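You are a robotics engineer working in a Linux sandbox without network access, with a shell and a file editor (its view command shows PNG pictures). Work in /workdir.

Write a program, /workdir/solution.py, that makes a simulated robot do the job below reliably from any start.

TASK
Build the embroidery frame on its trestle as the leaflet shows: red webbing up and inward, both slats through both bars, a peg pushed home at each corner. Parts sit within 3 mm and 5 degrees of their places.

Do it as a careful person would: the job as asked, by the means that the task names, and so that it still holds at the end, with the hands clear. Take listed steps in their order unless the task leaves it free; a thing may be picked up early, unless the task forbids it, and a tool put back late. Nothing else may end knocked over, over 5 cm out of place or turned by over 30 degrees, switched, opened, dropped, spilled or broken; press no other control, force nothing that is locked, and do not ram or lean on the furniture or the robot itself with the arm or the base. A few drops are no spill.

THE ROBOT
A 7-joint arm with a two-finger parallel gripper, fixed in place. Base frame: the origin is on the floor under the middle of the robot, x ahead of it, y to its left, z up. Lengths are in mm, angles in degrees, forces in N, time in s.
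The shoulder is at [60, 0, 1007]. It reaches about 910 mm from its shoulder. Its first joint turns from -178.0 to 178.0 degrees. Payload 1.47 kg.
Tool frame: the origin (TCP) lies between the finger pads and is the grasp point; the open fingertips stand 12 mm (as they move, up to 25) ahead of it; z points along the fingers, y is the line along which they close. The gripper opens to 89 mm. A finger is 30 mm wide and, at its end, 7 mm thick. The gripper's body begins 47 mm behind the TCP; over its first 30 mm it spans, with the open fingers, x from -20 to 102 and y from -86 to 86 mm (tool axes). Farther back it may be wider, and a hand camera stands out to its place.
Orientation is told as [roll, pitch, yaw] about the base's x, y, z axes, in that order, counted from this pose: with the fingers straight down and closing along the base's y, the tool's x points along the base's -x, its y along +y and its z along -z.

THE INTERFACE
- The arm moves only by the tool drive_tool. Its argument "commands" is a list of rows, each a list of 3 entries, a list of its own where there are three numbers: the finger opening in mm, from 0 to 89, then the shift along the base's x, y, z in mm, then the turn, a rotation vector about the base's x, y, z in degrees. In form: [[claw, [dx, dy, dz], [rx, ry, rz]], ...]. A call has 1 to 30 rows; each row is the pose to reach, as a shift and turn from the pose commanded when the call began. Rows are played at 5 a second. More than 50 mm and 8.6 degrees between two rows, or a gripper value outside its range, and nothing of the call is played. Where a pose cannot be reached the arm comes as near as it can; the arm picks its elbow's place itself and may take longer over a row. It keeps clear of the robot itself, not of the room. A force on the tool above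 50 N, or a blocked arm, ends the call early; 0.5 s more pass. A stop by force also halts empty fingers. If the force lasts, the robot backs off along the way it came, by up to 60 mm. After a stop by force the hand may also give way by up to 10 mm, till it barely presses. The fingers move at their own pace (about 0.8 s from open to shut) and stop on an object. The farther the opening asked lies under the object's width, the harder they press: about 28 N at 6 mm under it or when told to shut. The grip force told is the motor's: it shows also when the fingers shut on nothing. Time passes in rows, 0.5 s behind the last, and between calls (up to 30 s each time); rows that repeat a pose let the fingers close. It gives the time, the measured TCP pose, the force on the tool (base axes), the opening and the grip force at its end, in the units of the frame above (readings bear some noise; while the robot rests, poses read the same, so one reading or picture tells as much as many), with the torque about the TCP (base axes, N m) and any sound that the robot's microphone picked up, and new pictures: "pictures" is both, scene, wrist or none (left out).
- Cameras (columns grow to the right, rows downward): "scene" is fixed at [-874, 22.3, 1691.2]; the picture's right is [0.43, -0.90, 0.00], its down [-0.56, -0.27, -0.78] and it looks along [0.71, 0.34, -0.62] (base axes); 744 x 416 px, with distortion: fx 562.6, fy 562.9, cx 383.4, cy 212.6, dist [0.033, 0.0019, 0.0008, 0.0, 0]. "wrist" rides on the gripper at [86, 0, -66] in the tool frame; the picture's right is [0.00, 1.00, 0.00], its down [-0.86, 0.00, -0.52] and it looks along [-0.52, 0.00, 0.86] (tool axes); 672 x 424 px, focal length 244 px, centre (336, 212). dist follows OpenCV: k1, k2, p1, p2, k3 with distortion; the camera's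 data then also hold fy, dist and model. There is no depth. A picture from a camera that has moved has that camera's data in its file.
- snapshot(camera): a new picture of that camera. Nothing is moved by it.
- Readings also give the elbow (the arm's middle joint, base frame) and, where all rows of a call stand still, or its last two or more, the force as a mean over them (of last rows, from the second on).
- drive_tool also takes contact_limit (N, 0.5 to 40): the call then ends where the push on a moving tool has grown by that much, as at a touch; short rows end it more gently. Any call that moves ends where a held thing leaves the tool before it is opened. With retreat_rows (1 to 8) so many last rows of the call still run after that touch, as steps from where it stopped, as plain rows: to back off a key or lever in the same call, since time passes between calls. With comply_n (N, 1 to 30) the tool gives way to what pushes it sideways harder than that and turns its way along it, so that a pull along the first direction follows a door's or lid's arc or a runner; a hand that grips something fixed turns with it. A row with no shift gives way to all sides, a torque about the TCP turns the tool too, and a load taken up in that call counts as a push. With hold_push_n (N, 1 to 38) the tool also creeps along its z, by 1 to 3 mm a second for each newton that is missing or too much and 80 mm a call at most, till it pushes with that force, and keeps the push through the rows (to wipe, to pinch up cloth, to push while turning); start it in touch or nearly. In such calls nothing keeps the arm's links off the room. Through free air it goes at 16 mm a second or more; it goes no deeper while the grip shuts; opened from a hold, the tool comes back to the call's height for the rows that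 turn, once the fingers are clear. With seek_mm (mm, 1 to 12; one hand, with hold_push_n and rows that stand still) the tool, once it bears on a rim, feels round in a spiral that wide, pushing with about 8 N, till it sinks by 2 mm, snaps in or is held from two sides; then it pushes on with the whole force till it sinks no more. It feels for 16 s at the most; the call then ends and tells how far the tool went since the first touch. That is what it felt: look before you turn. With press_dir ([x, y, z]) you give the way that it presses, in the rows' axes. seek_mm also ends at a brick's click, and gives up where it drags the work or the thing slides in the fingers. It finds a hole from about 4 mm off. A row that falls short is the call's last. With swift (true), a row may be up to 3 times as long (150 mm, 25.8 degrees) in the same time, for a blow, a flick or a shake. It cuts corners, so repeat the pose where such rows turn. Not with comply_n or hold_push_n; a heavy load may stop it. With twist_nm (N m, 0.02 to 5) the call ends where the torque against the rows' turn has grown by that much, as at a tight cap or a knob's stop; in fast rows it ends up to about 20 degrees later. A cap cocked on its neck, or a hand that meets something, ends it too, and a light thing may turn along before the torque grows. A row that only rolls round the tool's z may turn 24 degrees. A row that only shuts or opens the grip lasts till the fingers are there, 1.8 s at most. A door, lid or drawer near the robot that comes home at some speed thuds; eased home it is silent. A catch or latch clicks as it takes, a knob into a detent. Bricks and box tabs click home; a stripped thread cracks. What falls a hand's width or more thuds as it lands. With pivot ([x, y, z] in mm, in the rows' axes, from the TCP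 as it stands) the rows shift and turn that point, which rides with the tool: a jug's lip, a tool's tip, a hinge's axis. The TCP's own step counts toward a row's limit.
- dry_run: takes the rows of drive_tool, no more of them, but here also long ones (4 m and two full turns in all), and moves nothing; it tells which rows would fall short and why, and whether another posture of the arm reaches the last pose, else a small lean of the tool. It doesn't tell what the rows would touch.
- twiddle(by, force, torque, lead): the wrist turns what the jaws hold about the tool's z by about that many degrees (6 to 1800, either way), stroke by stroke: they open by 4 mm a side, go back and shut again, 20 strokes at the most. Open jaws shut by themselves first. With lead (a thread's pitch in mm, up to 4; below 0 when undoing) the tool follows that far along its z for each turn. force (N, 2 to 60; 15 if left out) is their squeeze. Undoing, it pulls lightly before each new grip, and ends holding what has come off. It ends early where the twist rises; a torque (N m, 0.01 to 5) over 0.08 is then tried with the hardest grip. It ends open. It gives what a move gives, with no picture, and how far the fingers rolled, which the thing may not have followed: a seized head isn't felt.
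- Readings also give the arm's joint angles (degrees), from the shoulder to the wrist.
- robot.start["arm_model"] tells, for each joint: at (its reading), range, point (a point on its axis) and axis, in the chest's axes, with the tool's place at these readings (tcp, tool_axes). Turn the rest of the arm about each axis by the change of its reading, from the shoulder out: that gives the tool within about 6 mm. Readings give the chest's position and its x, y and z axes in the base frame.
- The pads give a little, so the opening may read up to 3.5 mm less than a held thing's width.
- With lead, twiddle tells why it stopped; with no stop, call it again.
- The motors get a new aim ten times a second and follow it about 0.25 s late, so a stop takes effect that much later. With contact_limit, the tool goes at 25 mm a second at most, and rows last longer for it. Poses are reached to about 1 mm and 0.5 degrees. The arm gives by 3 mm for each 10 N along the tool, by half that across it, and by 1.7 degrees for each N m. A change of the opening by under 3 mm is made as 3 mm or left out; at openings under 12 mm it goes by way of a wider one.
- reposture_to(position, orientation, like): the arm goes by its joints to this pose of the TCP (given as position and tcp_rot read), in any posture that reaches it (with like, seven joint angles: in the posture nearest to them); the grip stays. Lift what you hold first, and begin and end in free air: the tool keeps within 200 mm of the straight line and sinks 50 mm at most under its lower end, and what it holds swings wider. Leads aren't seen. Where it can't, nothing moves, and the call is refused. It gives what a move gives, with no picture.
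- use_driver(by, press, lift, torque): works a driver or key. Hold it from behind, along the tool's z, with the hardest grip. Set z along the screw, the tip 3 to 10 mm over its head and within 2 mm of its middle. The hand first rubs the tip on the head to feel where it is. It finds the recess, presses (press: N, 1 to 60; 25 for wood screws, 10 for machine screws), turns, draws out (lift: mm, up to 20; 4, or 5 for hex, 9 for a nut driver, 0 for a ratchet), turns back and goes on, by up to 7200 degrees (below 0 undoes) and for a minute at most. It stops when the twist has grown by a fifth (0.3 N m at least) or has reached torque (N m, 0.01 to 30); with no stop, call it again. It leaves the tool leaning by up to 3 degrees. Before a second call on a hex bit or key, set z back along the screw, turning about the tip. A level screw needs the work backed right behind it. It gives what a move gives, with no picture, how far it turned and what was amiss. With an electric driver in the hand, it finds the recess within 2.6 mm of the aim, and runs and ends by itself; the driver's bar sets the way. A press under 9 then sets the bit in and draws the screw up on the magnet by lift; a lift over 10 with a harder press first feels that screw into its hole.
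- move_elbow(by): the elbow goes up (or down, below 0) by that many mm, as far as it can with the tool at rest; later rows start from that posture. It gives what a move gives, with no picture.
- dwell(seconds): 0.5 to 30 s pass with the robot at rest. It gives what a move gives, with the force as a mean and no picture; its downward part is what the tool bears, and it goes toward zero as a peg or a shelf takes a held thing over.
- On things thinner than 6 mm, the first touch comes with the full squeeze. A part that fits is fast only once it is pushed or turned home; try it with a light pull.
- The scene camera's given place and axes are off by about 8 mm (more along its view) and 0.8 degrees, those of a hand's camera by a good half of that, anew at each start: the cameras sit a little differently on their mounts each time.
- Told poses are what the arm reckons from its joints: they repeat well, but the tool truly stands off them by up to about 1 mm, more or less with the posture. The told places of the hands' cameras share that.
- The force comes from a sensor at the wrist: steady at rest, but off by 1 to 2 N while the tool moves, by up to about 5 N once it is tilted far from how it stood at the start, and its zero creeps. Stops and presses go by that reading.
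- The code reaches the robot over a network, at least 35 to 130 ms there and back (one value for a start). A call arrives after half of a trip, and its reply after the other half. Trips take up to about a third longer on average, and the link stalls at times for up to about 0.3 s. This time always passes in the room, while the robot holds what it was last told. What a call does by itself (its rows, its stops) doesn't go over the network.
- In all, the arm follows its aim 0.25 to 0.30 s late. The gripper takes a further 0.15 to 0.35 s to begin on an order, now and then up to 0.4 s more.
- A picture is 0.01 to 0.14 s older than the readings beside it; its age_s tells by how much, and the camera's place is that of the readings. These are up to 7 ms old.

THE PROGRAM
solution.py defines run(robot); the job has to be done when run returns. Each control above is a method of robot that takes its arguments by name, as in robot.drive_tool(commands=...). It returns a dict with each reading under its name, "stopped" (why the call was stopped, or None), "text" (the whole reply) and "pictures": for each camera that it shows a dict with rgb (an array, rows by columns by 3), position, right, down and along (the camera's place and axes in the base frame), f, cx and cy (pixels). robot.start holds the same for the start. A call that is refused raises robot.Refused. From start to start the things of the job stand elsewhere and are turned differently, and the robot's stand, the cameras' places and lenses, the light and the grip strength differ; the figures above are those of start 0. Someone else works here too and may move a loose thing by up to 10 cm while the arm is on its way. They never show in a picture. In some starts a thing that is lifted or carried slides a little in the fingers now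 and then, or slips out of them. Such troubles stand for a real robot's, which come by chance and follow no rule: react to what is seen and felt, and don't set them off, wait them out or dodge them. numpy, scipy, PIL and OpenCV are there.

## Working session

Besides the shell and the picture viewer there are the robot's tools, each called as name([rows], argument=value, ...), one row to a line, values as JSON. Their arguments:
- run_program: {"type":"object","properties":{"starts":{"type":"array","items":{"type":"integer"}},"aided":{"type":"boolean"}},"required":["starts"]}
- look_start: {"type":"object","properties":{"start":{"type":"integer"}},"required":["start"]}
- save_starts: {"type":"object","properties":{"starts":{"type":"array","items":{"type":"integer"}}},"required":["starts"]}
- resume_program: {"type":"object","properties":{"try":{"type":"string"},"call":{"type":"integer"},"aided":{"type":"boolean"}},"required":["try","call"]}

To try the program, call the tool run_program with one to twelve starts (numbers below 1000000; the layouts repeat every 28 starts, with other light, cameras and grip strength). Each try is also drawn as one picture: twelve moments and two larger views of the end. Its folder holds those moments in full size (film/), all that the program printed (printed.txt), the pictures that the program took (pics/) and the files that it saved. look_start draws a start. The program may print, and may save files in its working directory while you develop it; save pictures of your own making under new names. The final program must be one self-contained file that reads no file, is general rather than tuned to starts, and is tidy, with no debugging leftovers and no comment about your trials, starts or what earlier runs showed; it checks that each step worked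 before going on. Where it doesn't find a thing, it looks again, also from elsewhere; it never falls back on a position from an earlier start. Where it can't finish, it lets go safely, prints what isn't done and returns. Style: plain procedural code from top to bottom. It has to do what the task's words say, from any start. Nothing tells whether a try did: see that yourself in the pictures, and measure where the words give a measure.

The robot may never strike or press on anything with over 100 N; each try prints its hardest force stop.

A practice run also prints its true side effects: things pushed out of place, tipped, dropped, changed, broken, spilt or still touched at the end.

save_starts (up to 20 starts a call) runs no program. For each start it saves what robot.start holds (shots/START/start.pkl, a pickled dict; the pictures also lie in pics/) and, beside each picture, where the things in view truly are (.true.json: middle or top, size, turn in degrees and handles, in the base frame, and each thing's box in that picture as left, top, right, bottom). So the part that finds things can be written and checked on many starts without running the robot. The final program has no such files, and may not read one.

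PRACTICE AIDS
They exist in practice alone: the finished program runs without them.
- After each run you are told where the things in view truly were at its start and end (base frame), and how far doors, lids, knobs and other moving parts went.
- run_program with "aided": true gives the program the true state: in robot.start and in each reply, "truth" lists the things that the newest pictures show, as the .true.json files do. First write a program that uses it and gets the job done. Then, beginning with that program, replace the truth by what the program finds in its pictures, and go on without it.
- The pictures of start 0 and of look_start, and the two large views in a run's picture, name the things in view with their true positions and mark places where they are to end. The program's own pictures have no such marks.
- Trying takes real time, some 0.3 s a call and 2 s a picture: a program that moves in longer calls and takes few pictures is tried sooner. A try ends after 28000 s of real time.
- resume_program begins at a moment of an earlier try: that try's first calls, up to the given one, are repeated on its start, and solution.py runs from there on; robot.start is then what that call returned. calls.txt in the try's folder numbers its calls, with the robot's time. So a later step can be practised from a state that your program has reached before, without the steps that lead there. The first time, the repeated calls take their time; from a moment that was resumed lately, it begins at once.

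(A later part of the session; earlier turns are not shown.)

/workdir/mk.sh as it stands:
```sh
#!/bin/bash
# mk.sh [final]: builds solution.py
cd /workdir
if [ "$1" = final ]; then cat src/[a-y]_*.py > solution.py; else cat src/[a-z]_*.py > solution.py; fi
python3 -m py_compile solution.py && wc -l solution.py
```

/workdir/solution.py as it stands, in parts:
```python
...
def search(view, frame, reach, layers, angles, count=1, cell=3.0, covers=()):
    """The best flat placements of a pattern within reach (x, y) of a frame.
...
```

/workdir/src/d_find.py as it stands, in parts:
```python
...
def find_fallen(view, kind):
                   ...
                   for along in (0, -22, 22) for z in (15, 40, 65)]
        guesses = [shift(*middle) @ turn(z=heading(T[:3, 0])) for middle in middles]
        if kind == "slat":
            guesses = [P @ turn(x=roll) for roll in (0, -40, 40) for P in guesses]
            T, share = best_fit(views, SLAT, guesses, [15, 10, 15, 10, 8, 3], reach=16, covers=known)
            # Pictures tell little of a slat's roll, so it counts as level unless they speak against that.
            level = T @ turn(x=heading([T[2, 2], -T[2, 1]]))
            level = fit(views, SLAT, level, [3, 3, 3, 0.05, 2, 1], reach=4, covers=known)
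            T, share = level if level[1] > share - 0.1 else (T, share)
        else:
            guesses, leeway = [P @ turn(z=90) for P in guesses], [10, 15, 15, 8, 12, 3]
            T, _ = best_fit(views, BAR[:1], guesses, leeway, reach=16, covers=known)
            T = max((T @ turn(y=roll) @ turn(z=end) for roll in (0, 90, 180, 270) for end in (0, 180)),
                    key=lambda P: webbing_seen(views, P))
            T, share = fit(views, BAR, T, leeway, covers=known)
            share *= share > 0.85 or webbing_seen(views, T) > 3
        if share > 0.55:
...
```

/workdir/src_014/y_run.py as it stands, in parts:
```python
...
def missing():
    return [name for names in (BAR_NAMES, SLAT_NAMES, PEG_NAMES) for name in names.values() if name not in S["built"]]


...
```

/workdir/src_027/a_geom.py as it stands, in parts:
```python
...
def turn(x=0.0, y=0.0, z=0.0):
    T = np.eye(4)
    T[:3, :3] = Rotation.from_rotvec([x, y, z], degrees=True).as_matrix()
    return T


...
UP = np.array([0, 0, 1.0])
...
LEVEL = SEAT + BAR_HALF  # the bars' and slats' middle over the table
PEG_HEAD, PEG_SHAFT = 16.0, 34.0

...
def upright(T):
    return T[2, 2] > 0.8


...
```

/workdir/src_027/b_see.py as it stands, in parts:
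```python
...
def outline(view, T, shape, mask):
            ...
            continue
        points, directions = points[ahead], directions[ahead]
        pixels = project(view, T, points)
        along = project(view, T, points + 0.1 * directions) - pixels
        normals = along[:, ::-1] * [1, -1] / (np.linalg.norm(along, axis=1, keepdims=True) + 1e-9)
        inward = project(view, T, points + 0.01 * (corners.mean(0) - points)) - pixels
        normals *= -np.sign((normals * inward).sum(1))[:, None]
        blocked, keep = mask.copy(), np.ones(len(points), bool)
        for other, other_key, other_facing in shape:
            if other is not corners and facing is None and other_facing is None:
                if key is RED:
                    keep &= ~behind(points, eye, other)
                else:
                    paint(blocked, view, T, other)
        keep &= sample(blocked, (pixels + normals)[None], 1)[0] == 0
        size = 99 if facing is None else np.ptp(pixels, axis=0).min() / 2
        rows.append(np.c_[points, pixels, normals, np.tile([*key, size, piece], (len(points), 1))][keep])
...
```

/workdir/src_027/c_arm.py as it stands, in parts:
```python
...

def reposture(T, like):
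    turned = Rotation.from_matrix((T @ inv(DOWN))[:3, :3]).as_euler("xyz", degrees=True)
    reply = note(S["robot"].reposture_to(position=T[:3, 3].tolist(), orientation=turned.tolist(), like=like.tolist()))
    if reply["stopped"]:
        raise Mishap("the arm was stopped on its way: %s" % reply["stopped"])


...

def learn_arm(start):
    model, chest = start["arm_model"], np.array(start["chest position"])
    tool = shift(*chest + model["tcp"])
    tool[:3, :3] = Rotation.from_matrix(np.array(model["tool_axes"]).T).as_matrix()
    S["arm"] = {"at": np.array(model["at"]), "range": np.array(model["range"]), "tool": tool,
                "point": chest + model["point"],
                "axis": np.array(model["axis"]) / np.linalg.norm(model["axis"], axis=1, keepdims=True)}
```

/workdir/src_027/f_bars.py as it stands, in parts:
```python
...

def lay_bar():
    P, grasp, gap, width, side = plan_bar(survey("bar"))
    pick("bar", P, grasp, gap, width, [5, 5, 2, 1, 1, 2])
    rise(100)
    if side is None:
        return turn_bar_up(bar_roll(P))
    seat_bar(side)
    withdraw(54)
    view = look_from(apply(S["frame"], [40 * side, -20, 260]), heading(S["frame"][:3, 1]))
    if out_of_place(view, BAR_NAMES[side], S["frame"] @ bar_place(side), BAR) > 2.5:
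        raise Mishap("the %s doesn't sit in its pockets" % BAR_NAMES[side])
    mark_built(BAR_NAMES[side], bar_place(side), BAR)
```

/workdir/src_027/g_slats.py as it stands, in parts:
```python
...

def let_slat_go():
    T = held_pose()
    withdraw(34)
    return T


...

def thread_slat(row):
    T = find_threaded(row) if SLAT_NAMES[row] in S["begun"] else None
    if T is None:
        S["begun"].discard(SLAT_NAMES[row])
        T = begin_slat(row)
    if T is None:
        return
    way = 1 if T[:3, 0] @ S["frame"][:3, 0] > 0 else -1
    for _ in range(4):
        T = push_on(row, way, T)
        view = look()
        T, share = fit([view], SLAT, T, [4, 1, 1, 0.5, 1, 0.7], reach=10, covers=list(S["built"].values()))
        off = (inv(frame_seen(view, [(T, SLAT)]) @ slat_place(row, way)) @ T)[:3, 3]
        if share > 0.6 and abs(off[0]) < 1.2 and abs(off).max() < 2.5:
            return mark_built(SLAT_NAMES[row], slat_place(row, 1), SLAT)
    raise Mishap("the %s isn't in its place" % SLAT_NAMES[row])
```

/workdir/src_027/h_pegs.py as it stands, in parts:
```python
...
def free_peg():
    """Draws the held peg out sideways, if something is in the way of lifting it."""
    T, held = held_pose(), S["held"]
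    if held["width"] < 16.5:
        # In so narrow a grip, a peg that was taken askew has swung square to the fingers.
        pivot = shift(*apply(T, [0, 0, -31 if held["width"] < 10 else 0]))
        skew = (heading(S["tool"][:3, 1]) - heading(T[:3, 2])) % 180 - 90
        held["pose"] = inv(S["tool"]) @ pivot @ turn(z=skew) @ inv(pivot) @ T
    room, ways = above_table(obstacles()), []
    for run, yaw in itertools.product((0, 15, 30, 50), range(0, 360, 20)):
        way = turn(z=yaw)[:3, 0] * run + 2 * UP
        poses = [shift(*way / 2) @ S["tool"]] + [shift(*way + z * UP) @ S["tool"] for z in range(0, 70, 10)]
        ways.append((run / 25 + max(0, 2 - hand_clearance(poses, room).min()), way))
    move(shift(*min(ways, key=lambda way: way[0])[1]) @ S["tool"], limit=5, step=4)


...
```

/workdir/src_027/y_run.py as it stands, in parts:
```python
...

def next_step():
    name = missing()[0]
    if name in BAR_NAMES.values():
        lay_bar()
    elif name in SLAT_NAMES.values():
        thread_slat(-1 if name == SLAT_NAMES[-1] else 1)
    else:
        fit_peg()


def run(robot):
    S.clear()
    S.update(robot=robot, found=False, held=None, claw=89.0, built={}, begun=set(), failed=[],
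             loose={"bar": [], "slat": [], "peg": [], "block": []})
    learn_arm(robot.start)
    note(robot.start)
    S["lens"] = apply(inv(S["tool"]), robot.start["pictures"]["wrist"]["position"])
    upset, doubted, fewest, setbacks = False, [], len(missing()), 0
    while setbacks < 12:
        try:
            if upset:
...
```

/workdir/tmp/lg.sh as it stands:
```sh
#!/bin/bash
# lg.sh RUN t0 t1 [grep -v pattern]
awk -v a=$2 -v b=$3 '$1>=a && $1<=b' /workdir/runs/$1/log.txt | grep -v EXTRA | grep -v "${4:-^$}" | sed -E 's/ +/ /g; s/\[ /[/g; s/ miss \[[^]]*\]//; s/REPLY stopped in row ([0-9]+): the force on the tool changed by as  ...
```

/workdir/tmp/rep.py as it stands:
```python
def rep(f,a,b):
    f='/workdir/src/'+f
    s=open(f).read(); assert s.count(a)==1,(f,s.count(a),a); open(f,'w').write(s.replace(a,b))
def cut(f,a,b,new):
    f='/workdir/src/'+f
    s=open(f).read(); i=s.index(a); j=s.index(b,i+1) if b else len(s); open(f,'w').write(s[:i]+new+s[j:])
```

```bash
cd /workdir && python3 - <<'E'
exec(open('/workdir/tmp/rep.py').read())
rep('d_find.py','share - 0.1 else','share - 0.04 else')
E
./mk.sh; W=170 tmp/lg.sh 027_start47 410 470 | grep -v "reposture\|easiest\|claw\|fit " | head -30
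```

```text
1742 solution.py
 410 PICKED bar 3
 411 move True [219.66 -0.17 143.44] [0.42 -0.42 0. ] F [-0.4 0.1 -1.6] [40 22 -2 104 -23 56 14]
 416 move True limit 4 [168.86 0.8 51.95] [0.1 0.35 0.77] F [-0.2 0.7 -0.5] [58 39 -4 102 -56 66 47]
 419 TOUCH row 12
 419 move False limit 3 [168.22 0.86 36.55] [-0.54 0.42 1.37] F [-0.3 0.3 1.2] [58 41 -4 102 -57 65 48]
 422 move True [144.39 -0.04 54.66] [0.29 -0.74 0.37] F [-0.3 0.3 0.7] [60 39 -3 101 -55 68 48]
 423 move True [144.56 -0.7 148.36] [0.14 -0.71 -1.6 ] F [-0.2 0.3 0.5] [60 29 -2 102 -53 75 40]
 428 look 98 tool [30.3 -129.5 378.45 24.19 24.02 -87.43] gap 88.9
 428 find_parts ('block',) [[380, 0, 15, 0, 0, 0]]
 428 find_pegs () [[338, -17, 7, 11, -122, -122], [479, 124, 7, 82, 45, 45], [330, -182, 8, 63, 78, 78], [489, -58, 7, 61, 80, 80]]
 428 find_parts ('bar',) [[179, 1, 14, 0, 0, 1]]
 428 find_parts ('slat',) [[-202, -7, 16, 0, 0, 96], [-267, -14, 15, 0, 0, 96]]
 434 look 99 tool [183.52 0.62 125.75 -0.01 0.19 90.57] gap 54.1
 437 move True limit 4 [182.94 0.45 73.65] [-0.08 0.05 -0.35] F [-0.3 -0.2 0.1] [69 33 -38 107 26 50 153]
 438 look 100 tool [183.01 0.66 74.15 -0.01 0.19 90.67] gap 54.1
 441 move True limit 4 [183. -0.49 40.55] [0.12 -0.54 -0.22] F [-0.4 -0.2 0.4] [67 36 -35 108 28 46 151]
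 443 PICKED bar 4
 445 move True [182.67 0.06 140.65] [-0.21 0.07 -0.3 ] F [-0.9 0.3 -1.4] [73 26 -43 104 21 57 156]
 449 look 101 tool [105.18 0.1 150.07 -0.04 -0.01 -90.53] gap 36.9
 450 move True [105.94 2.26 97.27] [0.66 0.72 0.01] F [-0.1 -0.4 -1. ] [42 23 1 109 0 48 -2]
 451 move True [105.45 1.34 96.87] [0.13 -0.23 -0.4 ] F [-0.4 -0.4 -1.4] [42 23 1 109 0 48 -2]
 452 look 102 tool [105.45 1.35 96.97 -0.66 0.46 -90.03] gap 36.9
 456 move True [104.74 1.2 89.07] [-0.71 0.07 -0.08] F [-0.5 -0.1 -1.7] [43 24 1 109 0 47 -2]
 458 TOUCH row 9
 458 move False limit 7 [105.23 0.84 75.17] [0.5 -0.35 2.1 ] F [-0.2 0.2 0.2] [42 25 1 110 0 45 -2]
 461 move True [104.61 1.09 150.87] [-0.64 0.21 0.9 ] F [-0.5 -0.4 0.1] [42 19 2 106 1 56 -2]
 465 look 103 tool [20.23 -54.23 158.52 31.98 18.66 -116.42] gap 54.1
 465 out_of_place right bar 0.5153798335964357
 469 look 104 tool [30.44 -129.65 378.65 24.34 24.2 -87.66] gap 88.9
 469 find_parts ('block',) [[380, 0, 15, 0, 0, 0]]
```

run_program(starts=[44,46,47,56,57,58], aided=true)

```text
start 44: the program ran to its end; ended at 615 s after 326 calls; force stops 0; side effects: none; picture: runs/028_start44/film.png
truly, at the start (base frame, mm): frame bar middle [475.0, 366.0, 755.0], turned -43.0 degrees; frame slat middle [79.0, 712.0, 755.0], turned 42.0 degrees; frame bar middle [537.0, 321.0, 755.0], turned -41.0 degrees; frame slat middle [121.0, 665.0, 755.0], turned 42.0 degrees; corner peg middle [499.0, 104.0, 747.0], turned -154.0 degrees; corner peg middle [603.0, 146.0, 747.0], turned 151.0 degrees; corner peg middle [630.0, 264.0, 770.0], turned -38.0 degrees; corner peg middle [708.0, 165.0, 747.0], turned 163.0 degrees; corner peg block middle [616.0, 246.0, 755.0], turned -38.0 degrees
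truly, at the end (base frame, mm): frame bar middle [269.0, 560.0, 789.0], turned -45.0 degrees; frame slat middle [414.0, 557.0, 787.0], turned 135.0 degrees; frame bar middle [418.0, 411.0, 789.0], turned 135.0 degrees; frame slat middle [273.0, 415.0, 787.0], turned -45.0 degrees; corner peg middle [336.0, 634.0, 793.0], turned -152.0 degrees; corner peg middle [196.0, 493.0, 793.0], turned 13.0 degrees; corner peg middle [492.0, 479.0, 793.0], turned -83.0 degrees; corner peg middle [351.0, 338.0, 793.0], turned -4.0 degrees; slat rest middle [100.0, 688.0, 746.0], turned -48.0 degrees; leaflet middle [640.0, 670.0, 873.0], turned -30.0 degrees; corner peg block middle [616.0, 246.0, 755.0], turned -38.0 degrees
The frame is built.
calls 327 looks 83 cpu 42 []

start 46: the program ran to its end; ended at 525 s after 300 calls; force stops 0; side effects: none; picture: runs/028_start46/film.png
truly, at the start (base frame, mm): frame bar middle [441.0, 289.0, 755.0], turned -41.0 degrees; frame slat middle [60.0, 677.0, 755.0], turned 36.0 degrees; frame bar middle [516.0, 259.0, 755.0], turned -49.0 degrees; frame slat middle [98.0, 626.0, 755.0], turned 36.0 degrees; corner peg middle [580.0, 57.0, 747.0], turned 108.0 degrees; corner peg middle [629.0, 211.0, 770.0], turned -52.0 degrees; corner peg middle [664.0, 238.0, 770.0], turned -52.0 degrees; corner peg middle [513.0, 161.0, 747.0], turned 2.0 degrees; corner peg block middle [646.0, 224.0, 755.0], turned -52.0 degrees
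truly, at the end (base frame, mm): frame bar middle [383.0, 375.0, 789.0], turned 135.0 degrees; frame slat middle [379.0, 521.0, 787.0], turned 135.0 degrees; frame bar middle [234.0, 525.0, 789.0], turned -45.0 degrees; frame slat middle [238.0, 379.0, 787.0], turned -45.0 degrees; corner peg middle [160.0, 457.0, 793.0], turned 46.0 degrees; corner peg middle [457.0, 443.0, 793.0], turned 96.0 degrees; corner peg middle [302.0, 598.0, 793.0], turned -90.0 degrees; corner peg middle [316.0, 302.0, 793.0], turned -100.0 degrees; slat rest middle [79.0, 652.0, 746.0], turned -54.0 degrees; leaflet middle [609.0, 619.0, 873.0], turned -33.0 degrees
Trying again: the bar is no longer where it was
The frame is built.
calls 300 looks 78 cpu 22 ['46']

start 47: the program ran to its end; ended at 610 s after 339 calls; force stops 0; side effects: none; picture: runs/028_start47/film.png
truly, at the start (base frame, mm): frame bar middle [514.0, 311.0, 755.0], turned -41.0 degrees; frame slat middle [182.0, 627.0, 755.0], turned 51.0 degrees; frame bar middle [571.0, 252.0, 755.0], turned -52.0 degrees; frame slat middle [232.0, 587.0, 755.0], turned 51.0 degrees; corner peg middle [669.0, 71.0, 747.0], turned 60.0 degrees; corner peg middle [470.0, 97.0, 747.0], turned -123.0 degrees; corner peg middle [597.0, 186.0, 747.0], turned 145.0 degrees; corner peg middle [802.0, 215.0, 747.0], turned 12.0 degrees; corner peg block middle [648.0, 181.0, 755.0], turned -45.0 degrees
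truly, at the end (base frame, mm): frame bar middle [305.0, 525.0, 789.0], turned -45.0 degrees; frame slat middle [450.0, 521.0, 787.0], turned 135.0 degrees; frame bar middle [454.0, 376.0, 789.0], turned 135.0 degrees; frame slat middle [308.0, 380.0, 787.0], turned 135.0 degrees; corner peg middle [372.0, 598.0, 793.0], turned 59.0 degrees; corner peg middle [528.0, 444.0, 793.0], turned -45.0 degrees; corner peg middle [231.0, 457.0, 793.0], turned -96.0 degrees; corner peg middle [387.0, 302.0, 793.0], turned -150.0 degrees; slat rest middle [207.0, 607.0, 746.0], turned -39.0 degrees; leaflet middle [657.0, 636.0, 873.0], turned -33.0 degrees; corner peg block middle [648.0, 181.0, 755.0], turned -45.0 degrees
Trying again: the bar has slipped out of the fingers
Trying again: the peg is no longer where it was
The frame is built.
calls 337 looks 84 cpu 43 ['50', '535']

start 56: the program ran to its end; ended at 530 s after 305 calls; force stops 0; side effects: none; picture: runs/028_start56/film.png
truly, at the start (base frame, mm): frame bar middle [187.0, 530.0, 755.0], turned 4.0 degrees; frame slat middle [-263.0, 532.0, 755.0], turned 67.0 degrees; frame bar middle [290.0, 628.0, 755.0], turned -1.0 degrees; frame slat middle [-204.0, 506.0, 755.0], turned 67.0 degrees; corner peg middle [430.0, 416.0, 747.0], turned -147.0 degrees; corner peg middle [347.0, 453.0, 747.0], turned 6.0 degrees; corner peg middle [392.0, 664.0, 747.0], turned -79.0 degrees; corner peg middle [334.0, 502.0, 747.0], turned 138.0 degrees; corner peg block middle [380.0, 536.0, 755.0], turned 0.0 degrees
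truly, at the end (base frame, mm): frame bar middle [-106.0, 536.0, 789.0], turned 0.0 degrees; frame slat middle [0.0, 636.0, 787.0], turned 0.0 degrees; frame bar middle [105.0, 536.0, 789.0], turned 180.0 degrees; frame slat middle [0.0, 436.0, 787.0], turned -180.0 degrees; corner peg middle [109.0, 637.0, 793.0], turned -106.0 degrees; corner peg middle [-111.0, 436.0, 793.0], turned -45.0 degrees; corner peg middle [-111.0, 636.0, 793.0], turned -108.0 degrees; corner peg middle [109.0, 437.0, 793.0], turned 149.0 degrees; slat rest middle [-233.0, 519.0, 746.0], turned -23.0 degrees; leaflet middle [5.0, 856.0, 873.0], turned 7.0 degrees; corner peg block middle [380.0, 536.0, 755.0], turned 0.0 degrees
The frame is built.
calls 306 looks 76 cpu 29 []

start 57: the program ran to its end; ended at 601 s after 341 calls; force stops 0; side effects: none; picture: runs/028_start57/film.png
truly, at the start (base frame, mm): frame bar middle [283.0, 521.0, 755.0], turned -2.0 degrees; frame slat middle [-234.0, 493.0, 755.0], turned 75.0 degrees; frame bar middle [381.0, 534.0, 755.0], turned -171.0 degrees; frame slat middle [-172.0, 477.0, 755.0], turned 75.0 degrees; corner peg middle [542.0, 399.0, 747.0], turned 143.0 degrees; corner peg middle [596.0, 419.0, 747.0], turned -11.0 degrees; corner peg middle [580.0, 470.0, 747.0], turned -86.0 degrees; corner peg middle [382.0, 752.0, 747.0], turned 32.0 degrees; leaflet middle [-16.0, 771.0, 873.0], turned 2.0 degrees; slat rest middle [-203.0, 485.0, 746.0], turned -15.0 degrees
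truly, at the end (base frame, mm): frame bar middle [-5.0, 486.0, 789.0], turned 0.0 degrees; frame slat middle [100.0, 586.0, 787.0], turned 180.0 degrees; frame bar middle [206.0, 486.0, 789.0], turned 180.0 degrees; frame slat middle [100.0, 386.0, 787.0], turned 0.0 degrees; corner peg middle [210.0, 386.0, 793.0], turned -90.0 degrees; corner peg middle [211.0, 585.0, 793.0], turned 116.0 degrees; corner peg middle [-10.0, 586.0, 793.0], turned -88.0 degrees; corner peg middle [-10.0, 387.0, 793.0], turned -15.0 degrees; slat rest middle [-202.0, 485.0, 746.0], turned -15.0 degrees; leaflet middle [-16.0, 771.0, 873.0], turned 2.0 degrees; corner peg block middle [480.0, 486.0, 755.0], turned 0.0 degrees
Trying again: the bar has slipped out of the fingers
The frame is built.
calls 342 looks 83 cpu 43 ['80']

start 58: the program ran to its end; ended at 648 s after 349 calls; force stops 0; side effects: none; picture: runs/028_start58/film.png
truly, at the start (base frame, mm): frame bar middle [520.0, 350.0, 755.0], turned -60.0 degrees; frame slat middle [162.0, 624.0, 755.0], turned 58.0 degrees; frame bar middle [610.0, 278.0, 755.0], turned -44.0 degrees; frame slat middle [216.0, 590.0, 755.0], turned 58.0 degrees; corner peg middle [558.0, 44.0, 747.0], turned 71.0 degrees; corner peg middle [635.0, 236.0, 747.0], turned 131.0 degrees; corner peg middle [761.0, 270.0, 747.0], turned 66.0 degrees; corner peg middle [798.0, 168.0, 747.0], turned 70.0 degrees; corner peg block middle [648.0, 181.0, 755.0], turned -45.0 degrees; slat rest middle [189.0, 607.0, 746.0], turned -32.0 degrees
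truly, at the end (base frame, mm): frame bar middle [305.0, 525.0, 789.0], turned -45.0 degrees; frame slat middle [450.0, 521.0, 787.0], turned -45.0 degrees; frame bar middle [454.0, 376.0, 789.0], turned 135.0 degrees; frame slat middle [308.0, 380.0, 787.0], turned 135.0 degrees; corner peg middle [528.0, 443.0, 793.0], turned -165.0 degrees; corner peg middle [372.0, 599.0, 793.0], turned 176.0 degrees; corner peg middle [231.0, 457.0, 793.0], turned 60.0 degrees; corner peg middle [386.0, 303.0, 793.0], turned -85.0 degrees; slat rest middle [189.0, 607.0, 746.0], turned -32.0 degrees; leaflet middle [498.0, 746.0, 873.0], turned -40.0 degrees; corner peg block middle [648.0, 181.0, 755.0], turned -45.0 degrees
The frame is built.
calls 347 looks 82 cpu 54 []
```

```bash
cd /workdir && cp -r src src_028 && ./mk.sh final && python3 - <<'E'
import ast,re,collections
src=open('/workdir/solution.py').read(); tree=ast.parse(src)
loads=collections.Counter(n.id for n in ast.walk(tree) if isinstance(n,ast.Name) and isinstance(n.ctx,ast.Load))
top=[]
for n in tree.body:
    if isinstance(n,(ast.FunctionDef,ast.ClassDef)): top.append(n.name)
    elif isinstance(n,ast.Assign):
        top+=[m.id for t in n.targets for m in ast.walk(t) if isinstance(m,ast.Name)]
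    elif isinstance(n,(ast.Import,ast.ImportFrom)): top+=[a.asname or a.name for a in n.names]
print('unused top', [t for t in top if not loads[t]])
print('dups',[t for t,c in collections.Counter(top).items() if c>1])
import builtins
for f in tree.body:
    if isinstance(f,ast.FunctionDef):
        st={n.id for n in ast.walk(f) if isinstance(n,ast.Name) and isinstance(n.ctx,ast.Store)}|{a.arg for n in ast.walk(f) if isinstance(n,ast.arguments) for a in n.args+([n.kwarg] if n.kwarg else [])}|{n.name for n in ast.walk(f) if isinstance(n,ast.ExceptHandler) and n.name}
        ld={n.id for n in ast.walk(f) if isinstance(n,ast.Name) and isinstance(n.ctx,ast.Load)}
        if st-ld-{'_'}: print(f.name,'unused',st-ld-{'_'})
        und=ld-st-set(top)-set(dir(builtins))
        if und: print(f.name,'UNDEFINED',und)
        sh=st&set(top)
        if sh: print(f.name,'shadows',sh)
keys=collections.Counter(re.findall(r'S\["(\w+)"\]',src)); print(dict(keys))
print([i+1 for i,l in enumerate(src.split('\n')) if len(l)>120])
print([l for l in src.split('\n') if re.search(r'open\(|print\(|truth|debug|trial|\bruns?\b.*show',l)])
print([f.name for f in tree.body if isinstance(f,ast.FunctionDef) and not ast.get_docstring(f)])
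E
```

```text
1639 solution.py
unused top ['PEG_SHAFT']
dups []
outline unused {'other_key'}
free_peg shadows {'run'}
{'mount': 4, 'held': 20, 'gap': 13, 'arm': 7, 'frame': 57, 'loose': 17, 'fixed': 8, 'built': 21, 'robot': 6, 'joints': 2, 'tool': 34, 'claw': 4, 'lens': 2, 'found': 2, 'failed': 6, 'begun': 9}
[]
['def reopen(name):', '                    reopen(name)', '            print("Trying again: %s" % trouble)', '    print("Not seen in place: %s." % ", ".join(undone) if undone else "The frame is built.")']
['shift', 'turn', 'inv', 'apply', 'rotvec', 'heading', 'box', 'upright', 'camera', 'sample', 'reposture', 'travel', 'rise', 'learn_arm', 'bearing', 'mark_built', 'on_trestle', 'held_pose', 'lay_bar', 'let_slat_go', 'thread_slat', 'next_step', 'run']
```

```bash
cd /workdir && python3 - <<'E'
exec(open('/workdir/tmp/rep.py').read())
rep('a_geom.py','PEG_HEAD, PEG_SHAFT = 16.0, 34.0','PEG_HEAD = 16.0  # the height of a peg\'s head')
rep('b_see.py','for other, other_key, other_facing in shape:','for other, _, other_facing in shape:')
rep('h_pegs.py','''    for run, yaw in itertools.product((0, 15, 30, 50), range(0, 360, 20)):
        way = turn(z=yaw)[:3, 0] * run + 2 * UP''','''    for distance, yaw in itertools.product((0, 15, 30, 50), range(0, 360, 20)):
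        way = turn(z=yaw)[:3, 0] * distance + 2 * UP''')
rep('h_pegs.py','ways.append((run / 25 +','ways.append((distance / 25 +')
rep('f_bars.py','def lay_bar():\n','def lay_bar():\n    """Takes a bar to its pockets; one that has rolled over is first turned toward upright."""\n')
rep('g_slats.py','def thread_slat(row):\n','def thread_slat(row):\n    """Pushes a slat through both bars, till its outer holes lie under theirs."""\n')
rep('g_slats.py','def let_slat_go():\n','def let_slat_go():\n    """Takes the hand away from the slat, and gives the slat\'s pose."""\n')
rep('y_run.py','def next_step():\n','def next_step():\n    """Works on the first part that is still missing."""\n')
rep('y_run.py','def run(robot):\n','def run(robot):\n    """Builds the frame step by step; after a mishap it lets go, looks at the work and goes on from there."""\n')
rep('c_arm.py','def reposture(T, like):\n','def reposture(T, like):\n    """Takes the tool to pose T by the arm\'s joints, in the posture nearest to like."""\n')
rep('c_arm.py','def learn_arm(start):\n','def learn_arm(start):\n    """Keeps the arm\'s joints and their ranges, in the base frame."""\n')
E
./mk.sh final; cp solution.py solution_final_1.py
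```

```text
1646 solution.py
```

run_program(starts=[20,21,22,23,24,25,26,27])

```text
start 20: the program ran to its end; ended at 534 s after 307 calls; force stops 0; side effects: none; picture: runs/029_start20/film.png
truly, at the start (base frame, mm): frame bar middle [565.0, 379.0, 755.0], turned -57.0 degrees; frame slat middle [216.0, 640.0, 755.0], turned 39.0 degrees; frame bar middle [633.0, 318.0, 755.0], turned -45.0 degrees; frame slat middle [257.0, 591.0, 755.0], turned 39.0 degrees; corner peg middle [479.0, 140.0, 747.0], turned 119.0 degrees; corner peg middle [672.0, 61.0, 747.0], turned 153.0 degrees; corner peg middle [605.0, 208.0, 747.0], turned -34.0 degrees; corner peg middle [799.0, 230.0, 747.0], turned -82.0 degrees; slat rest middle [236.0, 615.0, 746.0], turned -51.0 degrees
truly, at the end (base frame, mm): frame bar middle [305.0, 525.0, 789.0], turned -45.0 degrees; frame slat middle [450.0, 521.0, 787.0], turned 135.0 degrees; frame bar middle [454.0, 376.0, 789.0], turned 135.0 degrees; frame slat middle [309.0, 379.0, 787.0], turned -45.0 degrees; corner peg middle [528.0, 444.0, 793.0], turned -125.0 degrees; corner peg middle [372.0, 599.0, 793.0], turned 75.0 degrees; corner peg middle [231.0, 457.0, 793.0], turned -46.0 degrees; corner peg middle [387.0, 302.0, 793.0], turned -103.0 degrees; slat rest middle [237.0, 615.0, 746.0], turned -51.0 degrees; leaflet middle [526.0, 768.0, 873.0], turned -54.0 degrees; corner peg block middle [648.0, 181.0, 755.0], turned -45.0 degrees
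Trying again: the bar is no longer where it was
The frame is built.

start 21: the program ran to its end; ended at 573 s after 326 calls; force stops 0; side effects: none; picture: runs/029_start21/film.png
truly, at the start (base frame, mm): frame bar middle [476.0, 312.0, 755.0], turned 142.0 degrees; frame slat middle [92.0, 684.0, 755.0], turned 70.0 degrees; frame bar middle [548.0, 280.0, 755.0], turned -45.0 degrees; frame slat middle [152.0, 663.0, 755.0], turned 70.0 degrees; corner peg middle [538.0, 120.0, 747.0], turned -115.0 degrees; corner peg middle [695.0, 183.0, 747.0], turned 129.0 degrees; corner peg middle [626.0, 251.0, 770.0], turned -51.0 degrees; corner peg middle [743.0, 357.0, 747.0], turned 84.0 degrees; leaflet middle [588.0, 680.0, 873.0], turned -31.0 degrees; slat rest middle [122.0, 673.0, 746.0], turned -20.0 degrees; corner peg block middle [608.0, 237.0, 755.0], turned -51.0 degrees
truly, at the end (base frame, mm): frame bar middle [419.0, 411.0, 789.0], turned 135.0 degrees; frame slat middle [415.0, 556.0, 787.0], turned 135.0 degrees; frame bar middle [269.0, 560.0, 789.0], turned -45.0 degrees; frame slat middle [274.0, 415.0, 787.0], turned -45.0 degrees; corner peg middle [337.0, 634.0, 793.0], turned -135.0 degrees; corner peg middle [351.0, 338.0, 793.0], turned 4.0 degrees; corner peg middle [492.0, 478.0, 793.0], turned -156.0 degrees; corner peg middle [196.0, 493.0, 793.0], turned 75.0 degrees; slat rest middle [122.0, 674.0, 746.0], turned -20.0 degrees; leaflet middle [588.0, 680.0, 873.0], turned -31.0 degrees; corner peg block middle [608.0, 237.0, 755.0], turned -51.0 degrees
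The frame is built.

start 22: the program ran to its end; ended at 598 s after 354 calls; force stops 0; side effects: none; picture: runs/029_start22/film.png
truly, at the start (base frame, mm): frame bar middle [201.0, 456.0, 755.0], turned 12.0 degrees; frame slat middle [-345.0, 484.0, 755.0], turned 78.0 degrees; frame bar middle [294.0, 525.0, 755.0], turned -4.0 degrees; frame slat middle [-282.0, 470.0, 755.0], turned 78.0 degrees; corner peg middle [338.0, 328.0, 747.0], turned -13.0 degrees; corner peg middle [470.0, 418.0, 747.0], turned -144.0 degrees; corner peg middle [458.0, 529.0, 747.0], turned 113.0 degrees; corner peg middle [462.0, 679.0, 747.0], turned 66.0 degrees; corner peg block middle [380.0, 486.0, 755.0], turned 0.0 degrees
truly, at the end (base frame, mm): frame bar middle [105.0, 486.0, 789.0], turned -180.0 degrees; frame slat middle [0.0, 587.0, 787.0], turned -180.0 degrees; frame bar middle [-106.0, 486.0, 789.0], turned 0.0 degrees; frame slat middle [0.0, 387.0, 787.0], turned -180.0 degrees; corner peg middle [110.0, 387.0, 793.0], turned -60.0 degrees; corner peg middle [109.0, 587.0, 793.0], turned -105.0 degrees; corner peg middle [-111.0, 587.0, 793.0], turned -100.0 degrees; corner peg middle [-110.0, 387.0, 793.0], turned -13.0 degrees; slat rest middle [-314.0, 477.0, 746.0], turned -12.0 degrees; corner peg block middle [380.0, 486.0, 755.0], turned 0.0 degrees; leaflet middle [57.0, 824.0, 873.0], turned 10.0 degrees
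The frame is built.

start 23: the program ran to its end; ended at 646 s after 371 calls; force stops 0; side effects: none; picture: runs/029_start23/film.png
truly, at the start (base frame, mm): frame bar middle [515.0, 331.0, 755.0], turned 122.0 degrees; frame slat middle [180.0, 690.0, 755.0], turned 49.0 degrees; frame bar middle [546.0, 225.0, 755.0], turned -44.0 degrees; frame slat middle [228.0, 648.0, 755.0], turned 49.0 degrees; corner peg middle [541.0, 57.0, 747.0], turned -163.0 degrees; corner peg middle [613.0, 86.0, 747.0], turned 116.0 degrees; corner peg middle [729.0, 143.0, 747.0], turned 1.0 degrees; corner peg middle [696.0, 227.0, 747.0], turned 146.0 degrees; corner peg block middle [619.0, 180.0, 755.0], turned -39.0 degrees
truly, at the end (base frame, mm): frame bar middle [418.0, 340.0, 789.0], turned 135.0 degrees; frame slat middle [415.0, 485.0, 787.0], turned 135.0 degrees; frame bar middle [269.0, 489.0, 789.0], turned -45.0 degrees; frame slat middle [273.0, 344.0, 787.0], turned -45.0 degrees; corner peg middle [492.0, 408.0, 793.0], turned 48.0 degrees; corner peg middle [338.0, 563.0, 793.0], turned 101.0 degrees; corner peg middle [196.0, 422.0, 793.0], turned 25.0 degrees; corner peg middle [351.0, 266.0, 793.0], turned -30.0 degrees; slat rest middle [204.0, 669.0, 746.0], turned -41.0 degrees; corner peg block middle [619.0, 180.0, 755.0], turned -39.0 degrees; leaflet middle [548.0, 732.0, 873.0], turned -46.0 degrees
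Trying again: the slat has slipped out of the fingers
Trying again: the slat sticks in the bars
The frame is built.

start 24: the program ran to its end; ended at 645 s after 358 calls; force stops 0; side effects: none; picture: runs/029_start24/film.png
truly, at the start (base frame, mm): frame bar middle [235.0, 611.0, 755.0], turned -17.0 degrees; frame slat middle [-254.0, 594.0, 755.0], turned 104.0 degrees; frame bar middle [342.0, 565.0, 755.0], turned 0.0 degrees; frame slat middle [-192.0, 609.0, 755.0], turned 104.0 degrees; corner peg middle [493.0, 473.0, 747.0], turned -92.0 degrees; corner peg middle [500.0, 550.0, 747.0], turned 145.0 degrees; corner peg middle [392.0, 602.0, 747.0], turned -13.0 degrees; corner peg middle [472.0, 680.0, 747.0], turned -130.0 degrees; slat rest middle [-223.0, 602.0, 746.0], turned 14.0 degrees; leaflet middle [-2.0, 927.0, 873.0], turned -11.0 degrees
truly, at the end (base frame, mm): frame bar middle [155.0, 586.0, 789.0], turned -180.0 degrees; frame slat middle [50.0, 687.0, 787.0], turned 0.0 degrees; frame bar middle [-56.0, 586.0, 789.0], turned 0.0 degrees; frame slat middle [50.0, 487.0, 787.0], turned 180.0 degrees; corner peg middle [160.0, 687.0, 793.0], turned -108.0 degrees; corner peg middle [-60.0, 687.0, 793.0], turned -83.0 degrees; corner peg middle [-60.0, 487.0, 793.0], turned -112.0 degrees; corner peg middle [160.0, 487.0, 793.0], turned 106.0 degrees; slat rest middle [-223.0, 602.0, 746.0], turned 14.0 degrees; leaflet middle [-2.0, 927.0, 873.0], turned -11.0 degrees; corner peg block middle [430.0, 586.0, 755.0], turned 0.0 degrees
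The frame is built.

start 25: the program ran to its end; ended at 541 s after 325 calls; force stops 0; side effects: none; picture: runs/029_start25/film.png
truly, at the start (base frame, mm): frame bar middle [267.0, 573.0, 755.0], turned -179.0 degrees; frame slat middle [-220.0, 545.0, 755.0], turned 113.0 degrees; frame bar middle [331.0, 515.0, 755.0], turned -1.0 degrees; frame slat middle [-161.0, 570.0, 755.0], turned 113.0 degrees; corner peg middle [529.0, 451.0, 747.0], turned -146.0 degrees; corner peg middle [536.0, 639.0, 747.0], turned 96.0 degrees; corner peg middle [351.0, 563.0, 747.0], turned 174.0 degrees; corner peg middle [378.0, 667.0, 747.0], turned -6.0 degrees
truly, at the end (base frame, mm): frame bar middle [156.0, 536.0, 789.0], turned 180.0 degrees; frame slat middle [50.0, 637.0, 787.0], turned 180.0 degrees; frame bar middle [-55.0, 536.0, 789.0], turned 0.0 degrees; frame slat middle [50.0, 436.0, 787.0], turned 180.0 degrees; corner peg middle [161.0, 437.0, 793.0], turned -74.0 degrees; corner peg middle [-60.0, 437.0, 793.0], turned -79.0 degrees; corner peg middle [-59.0, 637.0, 793.0], turned 166.0 degrees; corner peg middle [160.0, 636.0, 793.0], turned -96.0 degrees; slat rest middle [-190.0, 558.0, 746.0], turned 23.0 degrees; leaflet middle [66.0, 850.0, 873.0], turned 1.0 degrees; corner peg block middle [419.0, 512.0, 755.0], turned -4.0 degrees
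The frame is built.

start 26: the program ran to its end; ended at 550 s after 310 calls; force stops 0; side effects: none; picture: runs/029_start26/film.png
truly, at the start (base frame, mm): frame bar middle [536.0, 316.0, 755.0], turned 128.0 degrees; frame slat middle [138.0, 672.0, 755.0], turned 62.0 degrees; frame bar middle [647.0, 305.0, 755.0], turned 131.0 degrees; frame slat middle [195.0, 641.0, 755.0], turned 62.0 degrees; corner peg middle [627.0, 14.0, 747.0], turned 153.0 degrees; corner peg middle [703.0, 100.0, 747.0], turned -151.0 degrees; corner peg middle [509.0, 127.0, 747.0], turned -178.0 degrees; corner peg middle [745.0, 277.0, 747.0], turned -177.0 degrees; corner peg block middle [612.0, 146.0, 755.0], turned -45.0 degrees
truly, at the end (base frame, mm): frame bar middle [418.0, 341.0, 789.0], turned 135.0 degrees; frame slat middle [415.0, 485.0, 787.0], turned 135.0 degrees; frame bar middle [269.0, 489.0, 789.0], turned -45.0 degrees; frame slat middle [273.0, 344.0, 787.0], turned -45.0 degrees; corner peg middle [492.0, 408.0, 793.0], turned 46.0 degrees; corner peg middle [337.0, 564.0, 793.0], turned 55.0 degrees; corner peg middle [195.0, 422.0, 793.0], turned 46.0 degrees; corner peg middle [351.0, 267.0, 793.0], turned -32.0 degrees; slat rest middle [166.0, 656.0, 746.0], turned -28.0 degrees
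The frame is built.

start 27: the program ran to its end; ended at 1181 s after 721 calls; force stops 0; side effects: hw pin3 on the floor; picture: runs/029_start27/film.png
truly, at the start (base frame, mm): frame bar middle [224.0, 396.0, 755.0], turned 10.0 degrees; frame slat middle [-283.0, 493.0, 755.0], turned 108.0 degrees; frame bar middle [331.0, 442.0, 755.0], turned -1.0 degrees; frame slat middle [-222.0, 512.0, 755.0], turned 108.0 degrees; corner peg middle [437.0, 278.0, 764.0], turned -54.0 degrees; corner peg middle [399.0, 360.0, 764.0], turned 91.0 degrees; corner peg middle [526.0, 472.0, 747.0], turned 138.0 degrees; corner peg middle [422.0, 489.0, 747.0], turned -116.0 degrees; corner peg block middle [427.0, 343.0, 755.0], turned -18.0 degrees
truly, at the end (base frame, mm): frame bar middle [-55.0, 436.0, 789.0], turned 0.0 degrees; frame slat middle [50.0, 537.0, 787.0], turned 180.0 degrees; frame bar middle [155.0, 436.0, 789.0], turned 180.0 degrees; frame slat middle [49.0, 336.0, 787.0], turned 0.0 degrees; corner peg middle [159.0, 337.0, 793.0], turned 16.0 degrees; corner peg middle [-61.0, 536.0, 793.0], turned 43.0 degrees; corner peg middle [160.0, 536.0, 793.0], turned 75.0 degrees
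Trying again: the peg has slipped out of the fingers
Trying again: the peg has slipped out of the fingers
Trying again: the peg is no longer where it was
Trying again: no loose peg is to be seen
Trying again: no loose peg is to be seen
Trying again: no loose peg is to be seen
Trying again: no loose peg is to be seen
Trying again: no loose peg is to be seen
Trying again: no loose peg is to be seen
Trying again: no loose peg is to be seen
Trying again: no loose peg is to be seen
Trying again: no loose peg is to be seen
Trying again: no loose peg is to be seen
Trying again: no loose peg is to be seen
Trying again: no loose peg is to be seen
Not seen in place: near left peg.
```

View /workdir/runs/029_start27/film.png

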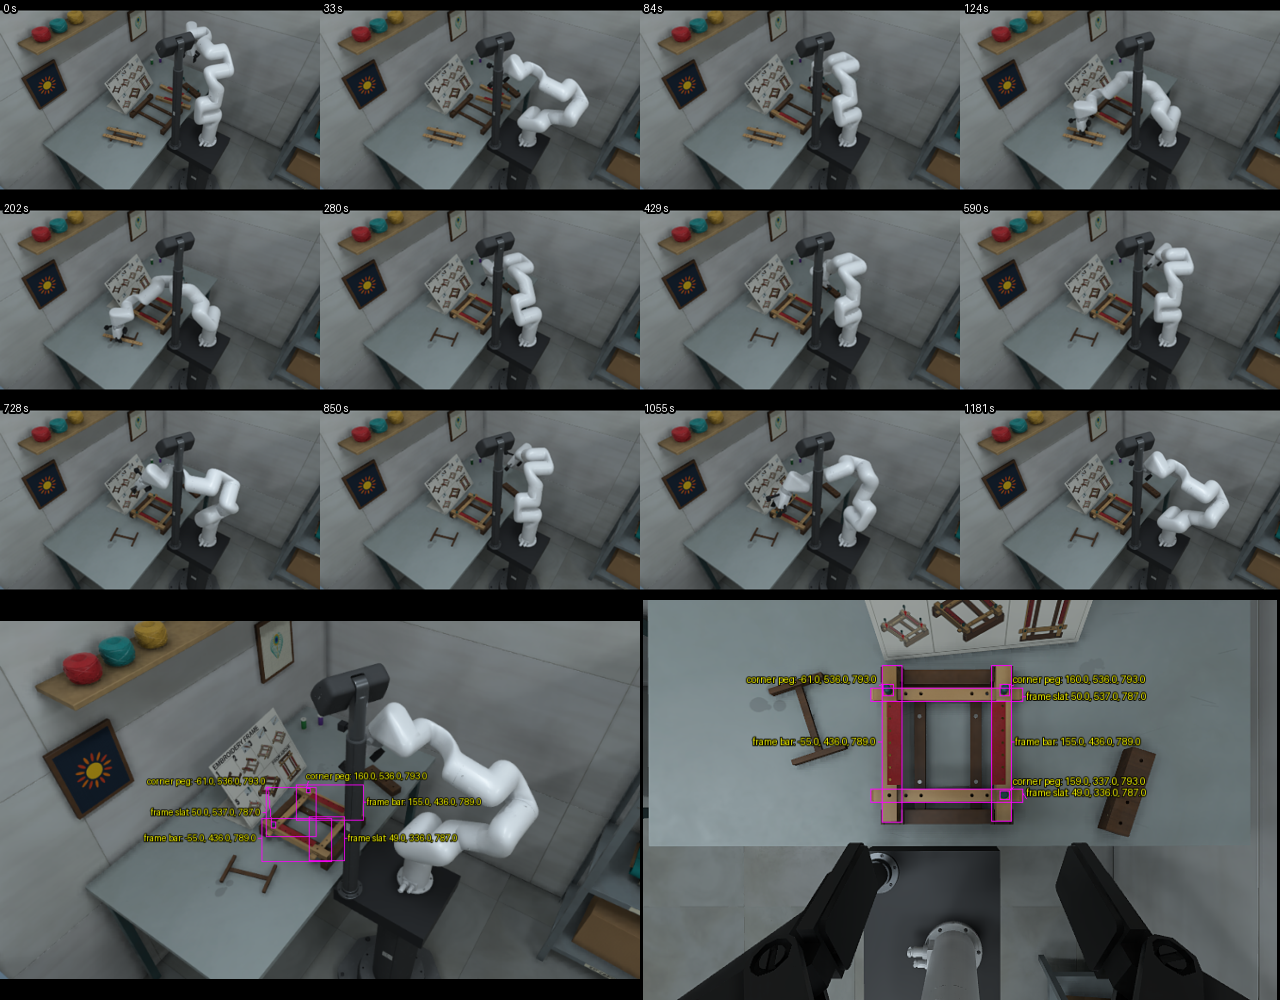

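```bash
cd /workdir; ls runs/029_start27 runs/029_start27/pics | head -30; ls runs/029_start27/pics | wc -l; awk 'NR>165 && NR<330' runs/029_start27/calls.txt | cut -c1-150 | head -20
```

```text
runs/029_start27:
calls.txt
film
film.png
pics
printed.txt
solution.py

runs/029_start27/pics:
000_scene.json
000_scene.png
000_wrist.json
000_wrist.png
002_wrist.json
002_wrist.png
005_wrist.json
005_wrist.png
009_wrist.json
009_wrist.png
012_wrist.json
012_wrist.png
014_wrist.json
014_wrist.png
017_wrist.json
017_wrist.png
023_wrist.json
023_wrist.png
027_wrist.json
027_wrist.png
030_wrist.json
356
166 299.5 s reposture_to
167 300.4 s drive_tool
168 301.8 s drive_tool
169 304.1 s reposture_to
170 305.0 s drive_tool
171 306.8 s drive_tool
172 308.2 s reposture_to
173 309.1 s drive_tool
174 312.0 s drive_tool
175 312.9 s drive_tool
176 315.9 s drive_tool
177 317.4 s drive_tool
178 318.5 s drive_tool
179 320.0 s drive_tool
180 321.7 s drive_tool
181 322.8 s drive_tool
182 324.6 s drive_tool
183 327.1 s reposture_to
184 328.0 s drive_tool
185 329.2 s drive_tool
```

```bash
cd /workdir && cat tmp/mont.py; python3 - <<'E'
import glob,os
t={int(l.split()[0]):l.split()[1] for l in open('/workdir/runs/029_start27/calls.txt') if l[0].isdigit()}
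print([(int(os.path.basename(f)[:3]),t.get(int(os.path.basename(f)[:3]))) for f in sorted(glob.glob('/workdir/runs/029_start27/pics/*wrist.png')) if 150<int(os.path.basename(f)[:3])<400])
E
```

```text
import cv2, numpy as np, sys
def mont(files, cols, out, scale=1.0):
    ims=[cv2.imread(f) for f in files]
    ims=[cv2.resize(i,None,fx=scale,fy=scale,interpolation=cv2.INTER_AREA if scale<1 else cv2.INTER_CUBIC) for i in ims]
    h=max(i.shape[0] for i in ims); w=max(i.shape[1] for i in ims)
    rows=(len(ims)+cols-1)//cols
    M=np.zeros((rows*h,cols*w,3),np.uint8)
    for k,i in enumerate(ims):
        i=i.copy()
        cv2.putText(i,files[k][-28:],(3,14),0,0.45,(0,255,255),1)
        M[(k//cols)*h:(k//cols)*h+i.shape[0],(k%cols)*w:(k%cols)*w+i.shape[1]]=i
    cv2.imwrite(out,M)
if __name__=='__main__':
    mont(sys.argv[4:],int(sys.argv[2]),sys.argv[1],float(sys.argv[3]))
[(156, '284.2'), (158, '287.8'), (162, '293.4'), (164, '296.9'), (170, '305.0'), (173, '309.1'), (176, '315.9'), (180, '321.7'), (183, '327.1'), (185, '329.2'), (199, '354.0'), (202, '359.4'), (205, '362.1'), (208, '364.9'), (211, '372.1'), (220, '387.4'), (224, '393.5'), (227, '401.1'), (230, '406.1'), (233, '411.7'), (241, '424.3'), (244, '431.9'), (255, '456.3'), (260, '461.4'), (264, '470.6'), (267, '476.9'), (269, '478.7'), (273, '486.0'), (278, '497.4'), (281, '503.8'), (285, '515.1'), (287, '519.0'), (290, '524.4'), (292, '528.6'), (300, '542.5'), (303, '550.3'), (313, '568.2'), (317, '585.7'), (321, '593.1'), (324, '598.0'), (328, '605.4'), (331, '608.6'), (333, '611.7'), (339, '621.6'), (342, '636.8'), (350, '651.8'), (354, '657.6'), (359, '663.9'), (374, '703.8'), (377, '708.9'), (379, '710.7'), (381, '713.1'), (383, '716.2'), (385, '718.4'), (391, '738.7'), (394, '747.4')]
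```

```bash
cd /workdir/runs/029_start27/pics && sed -n 150,156p ../calls.txt; ls | grep "wrist.png" | awk -F_ '$1>135 && $1<158' ; python3 /workdir/tmp/mont.py /workdir/tmp/a.png 4 0.72 156_wrist.png 158_wrist.png 162_wrist.png 164_wrist.png 170_wrist.png 173_wrist.png 176_wrist.png 199_wrist.png 202_wrist.png 205_wrist.png 208_wrist.png 211_wrist.png 220_wrist.png 224_wrist.png 227_wrist.png 230_wrist.png
```

```text
150 273.2 s drive_tool
151 276.2 s drive_tool
152 277.1 s drive_tool
153 280.2 s drive_tool
154 281.7 s drive_tool
155 282.9 s drive_tool
156 284.2 s drive_tool
136_wrist.png
142_wrist.png
145_wrist.png
156_wrist.png
```

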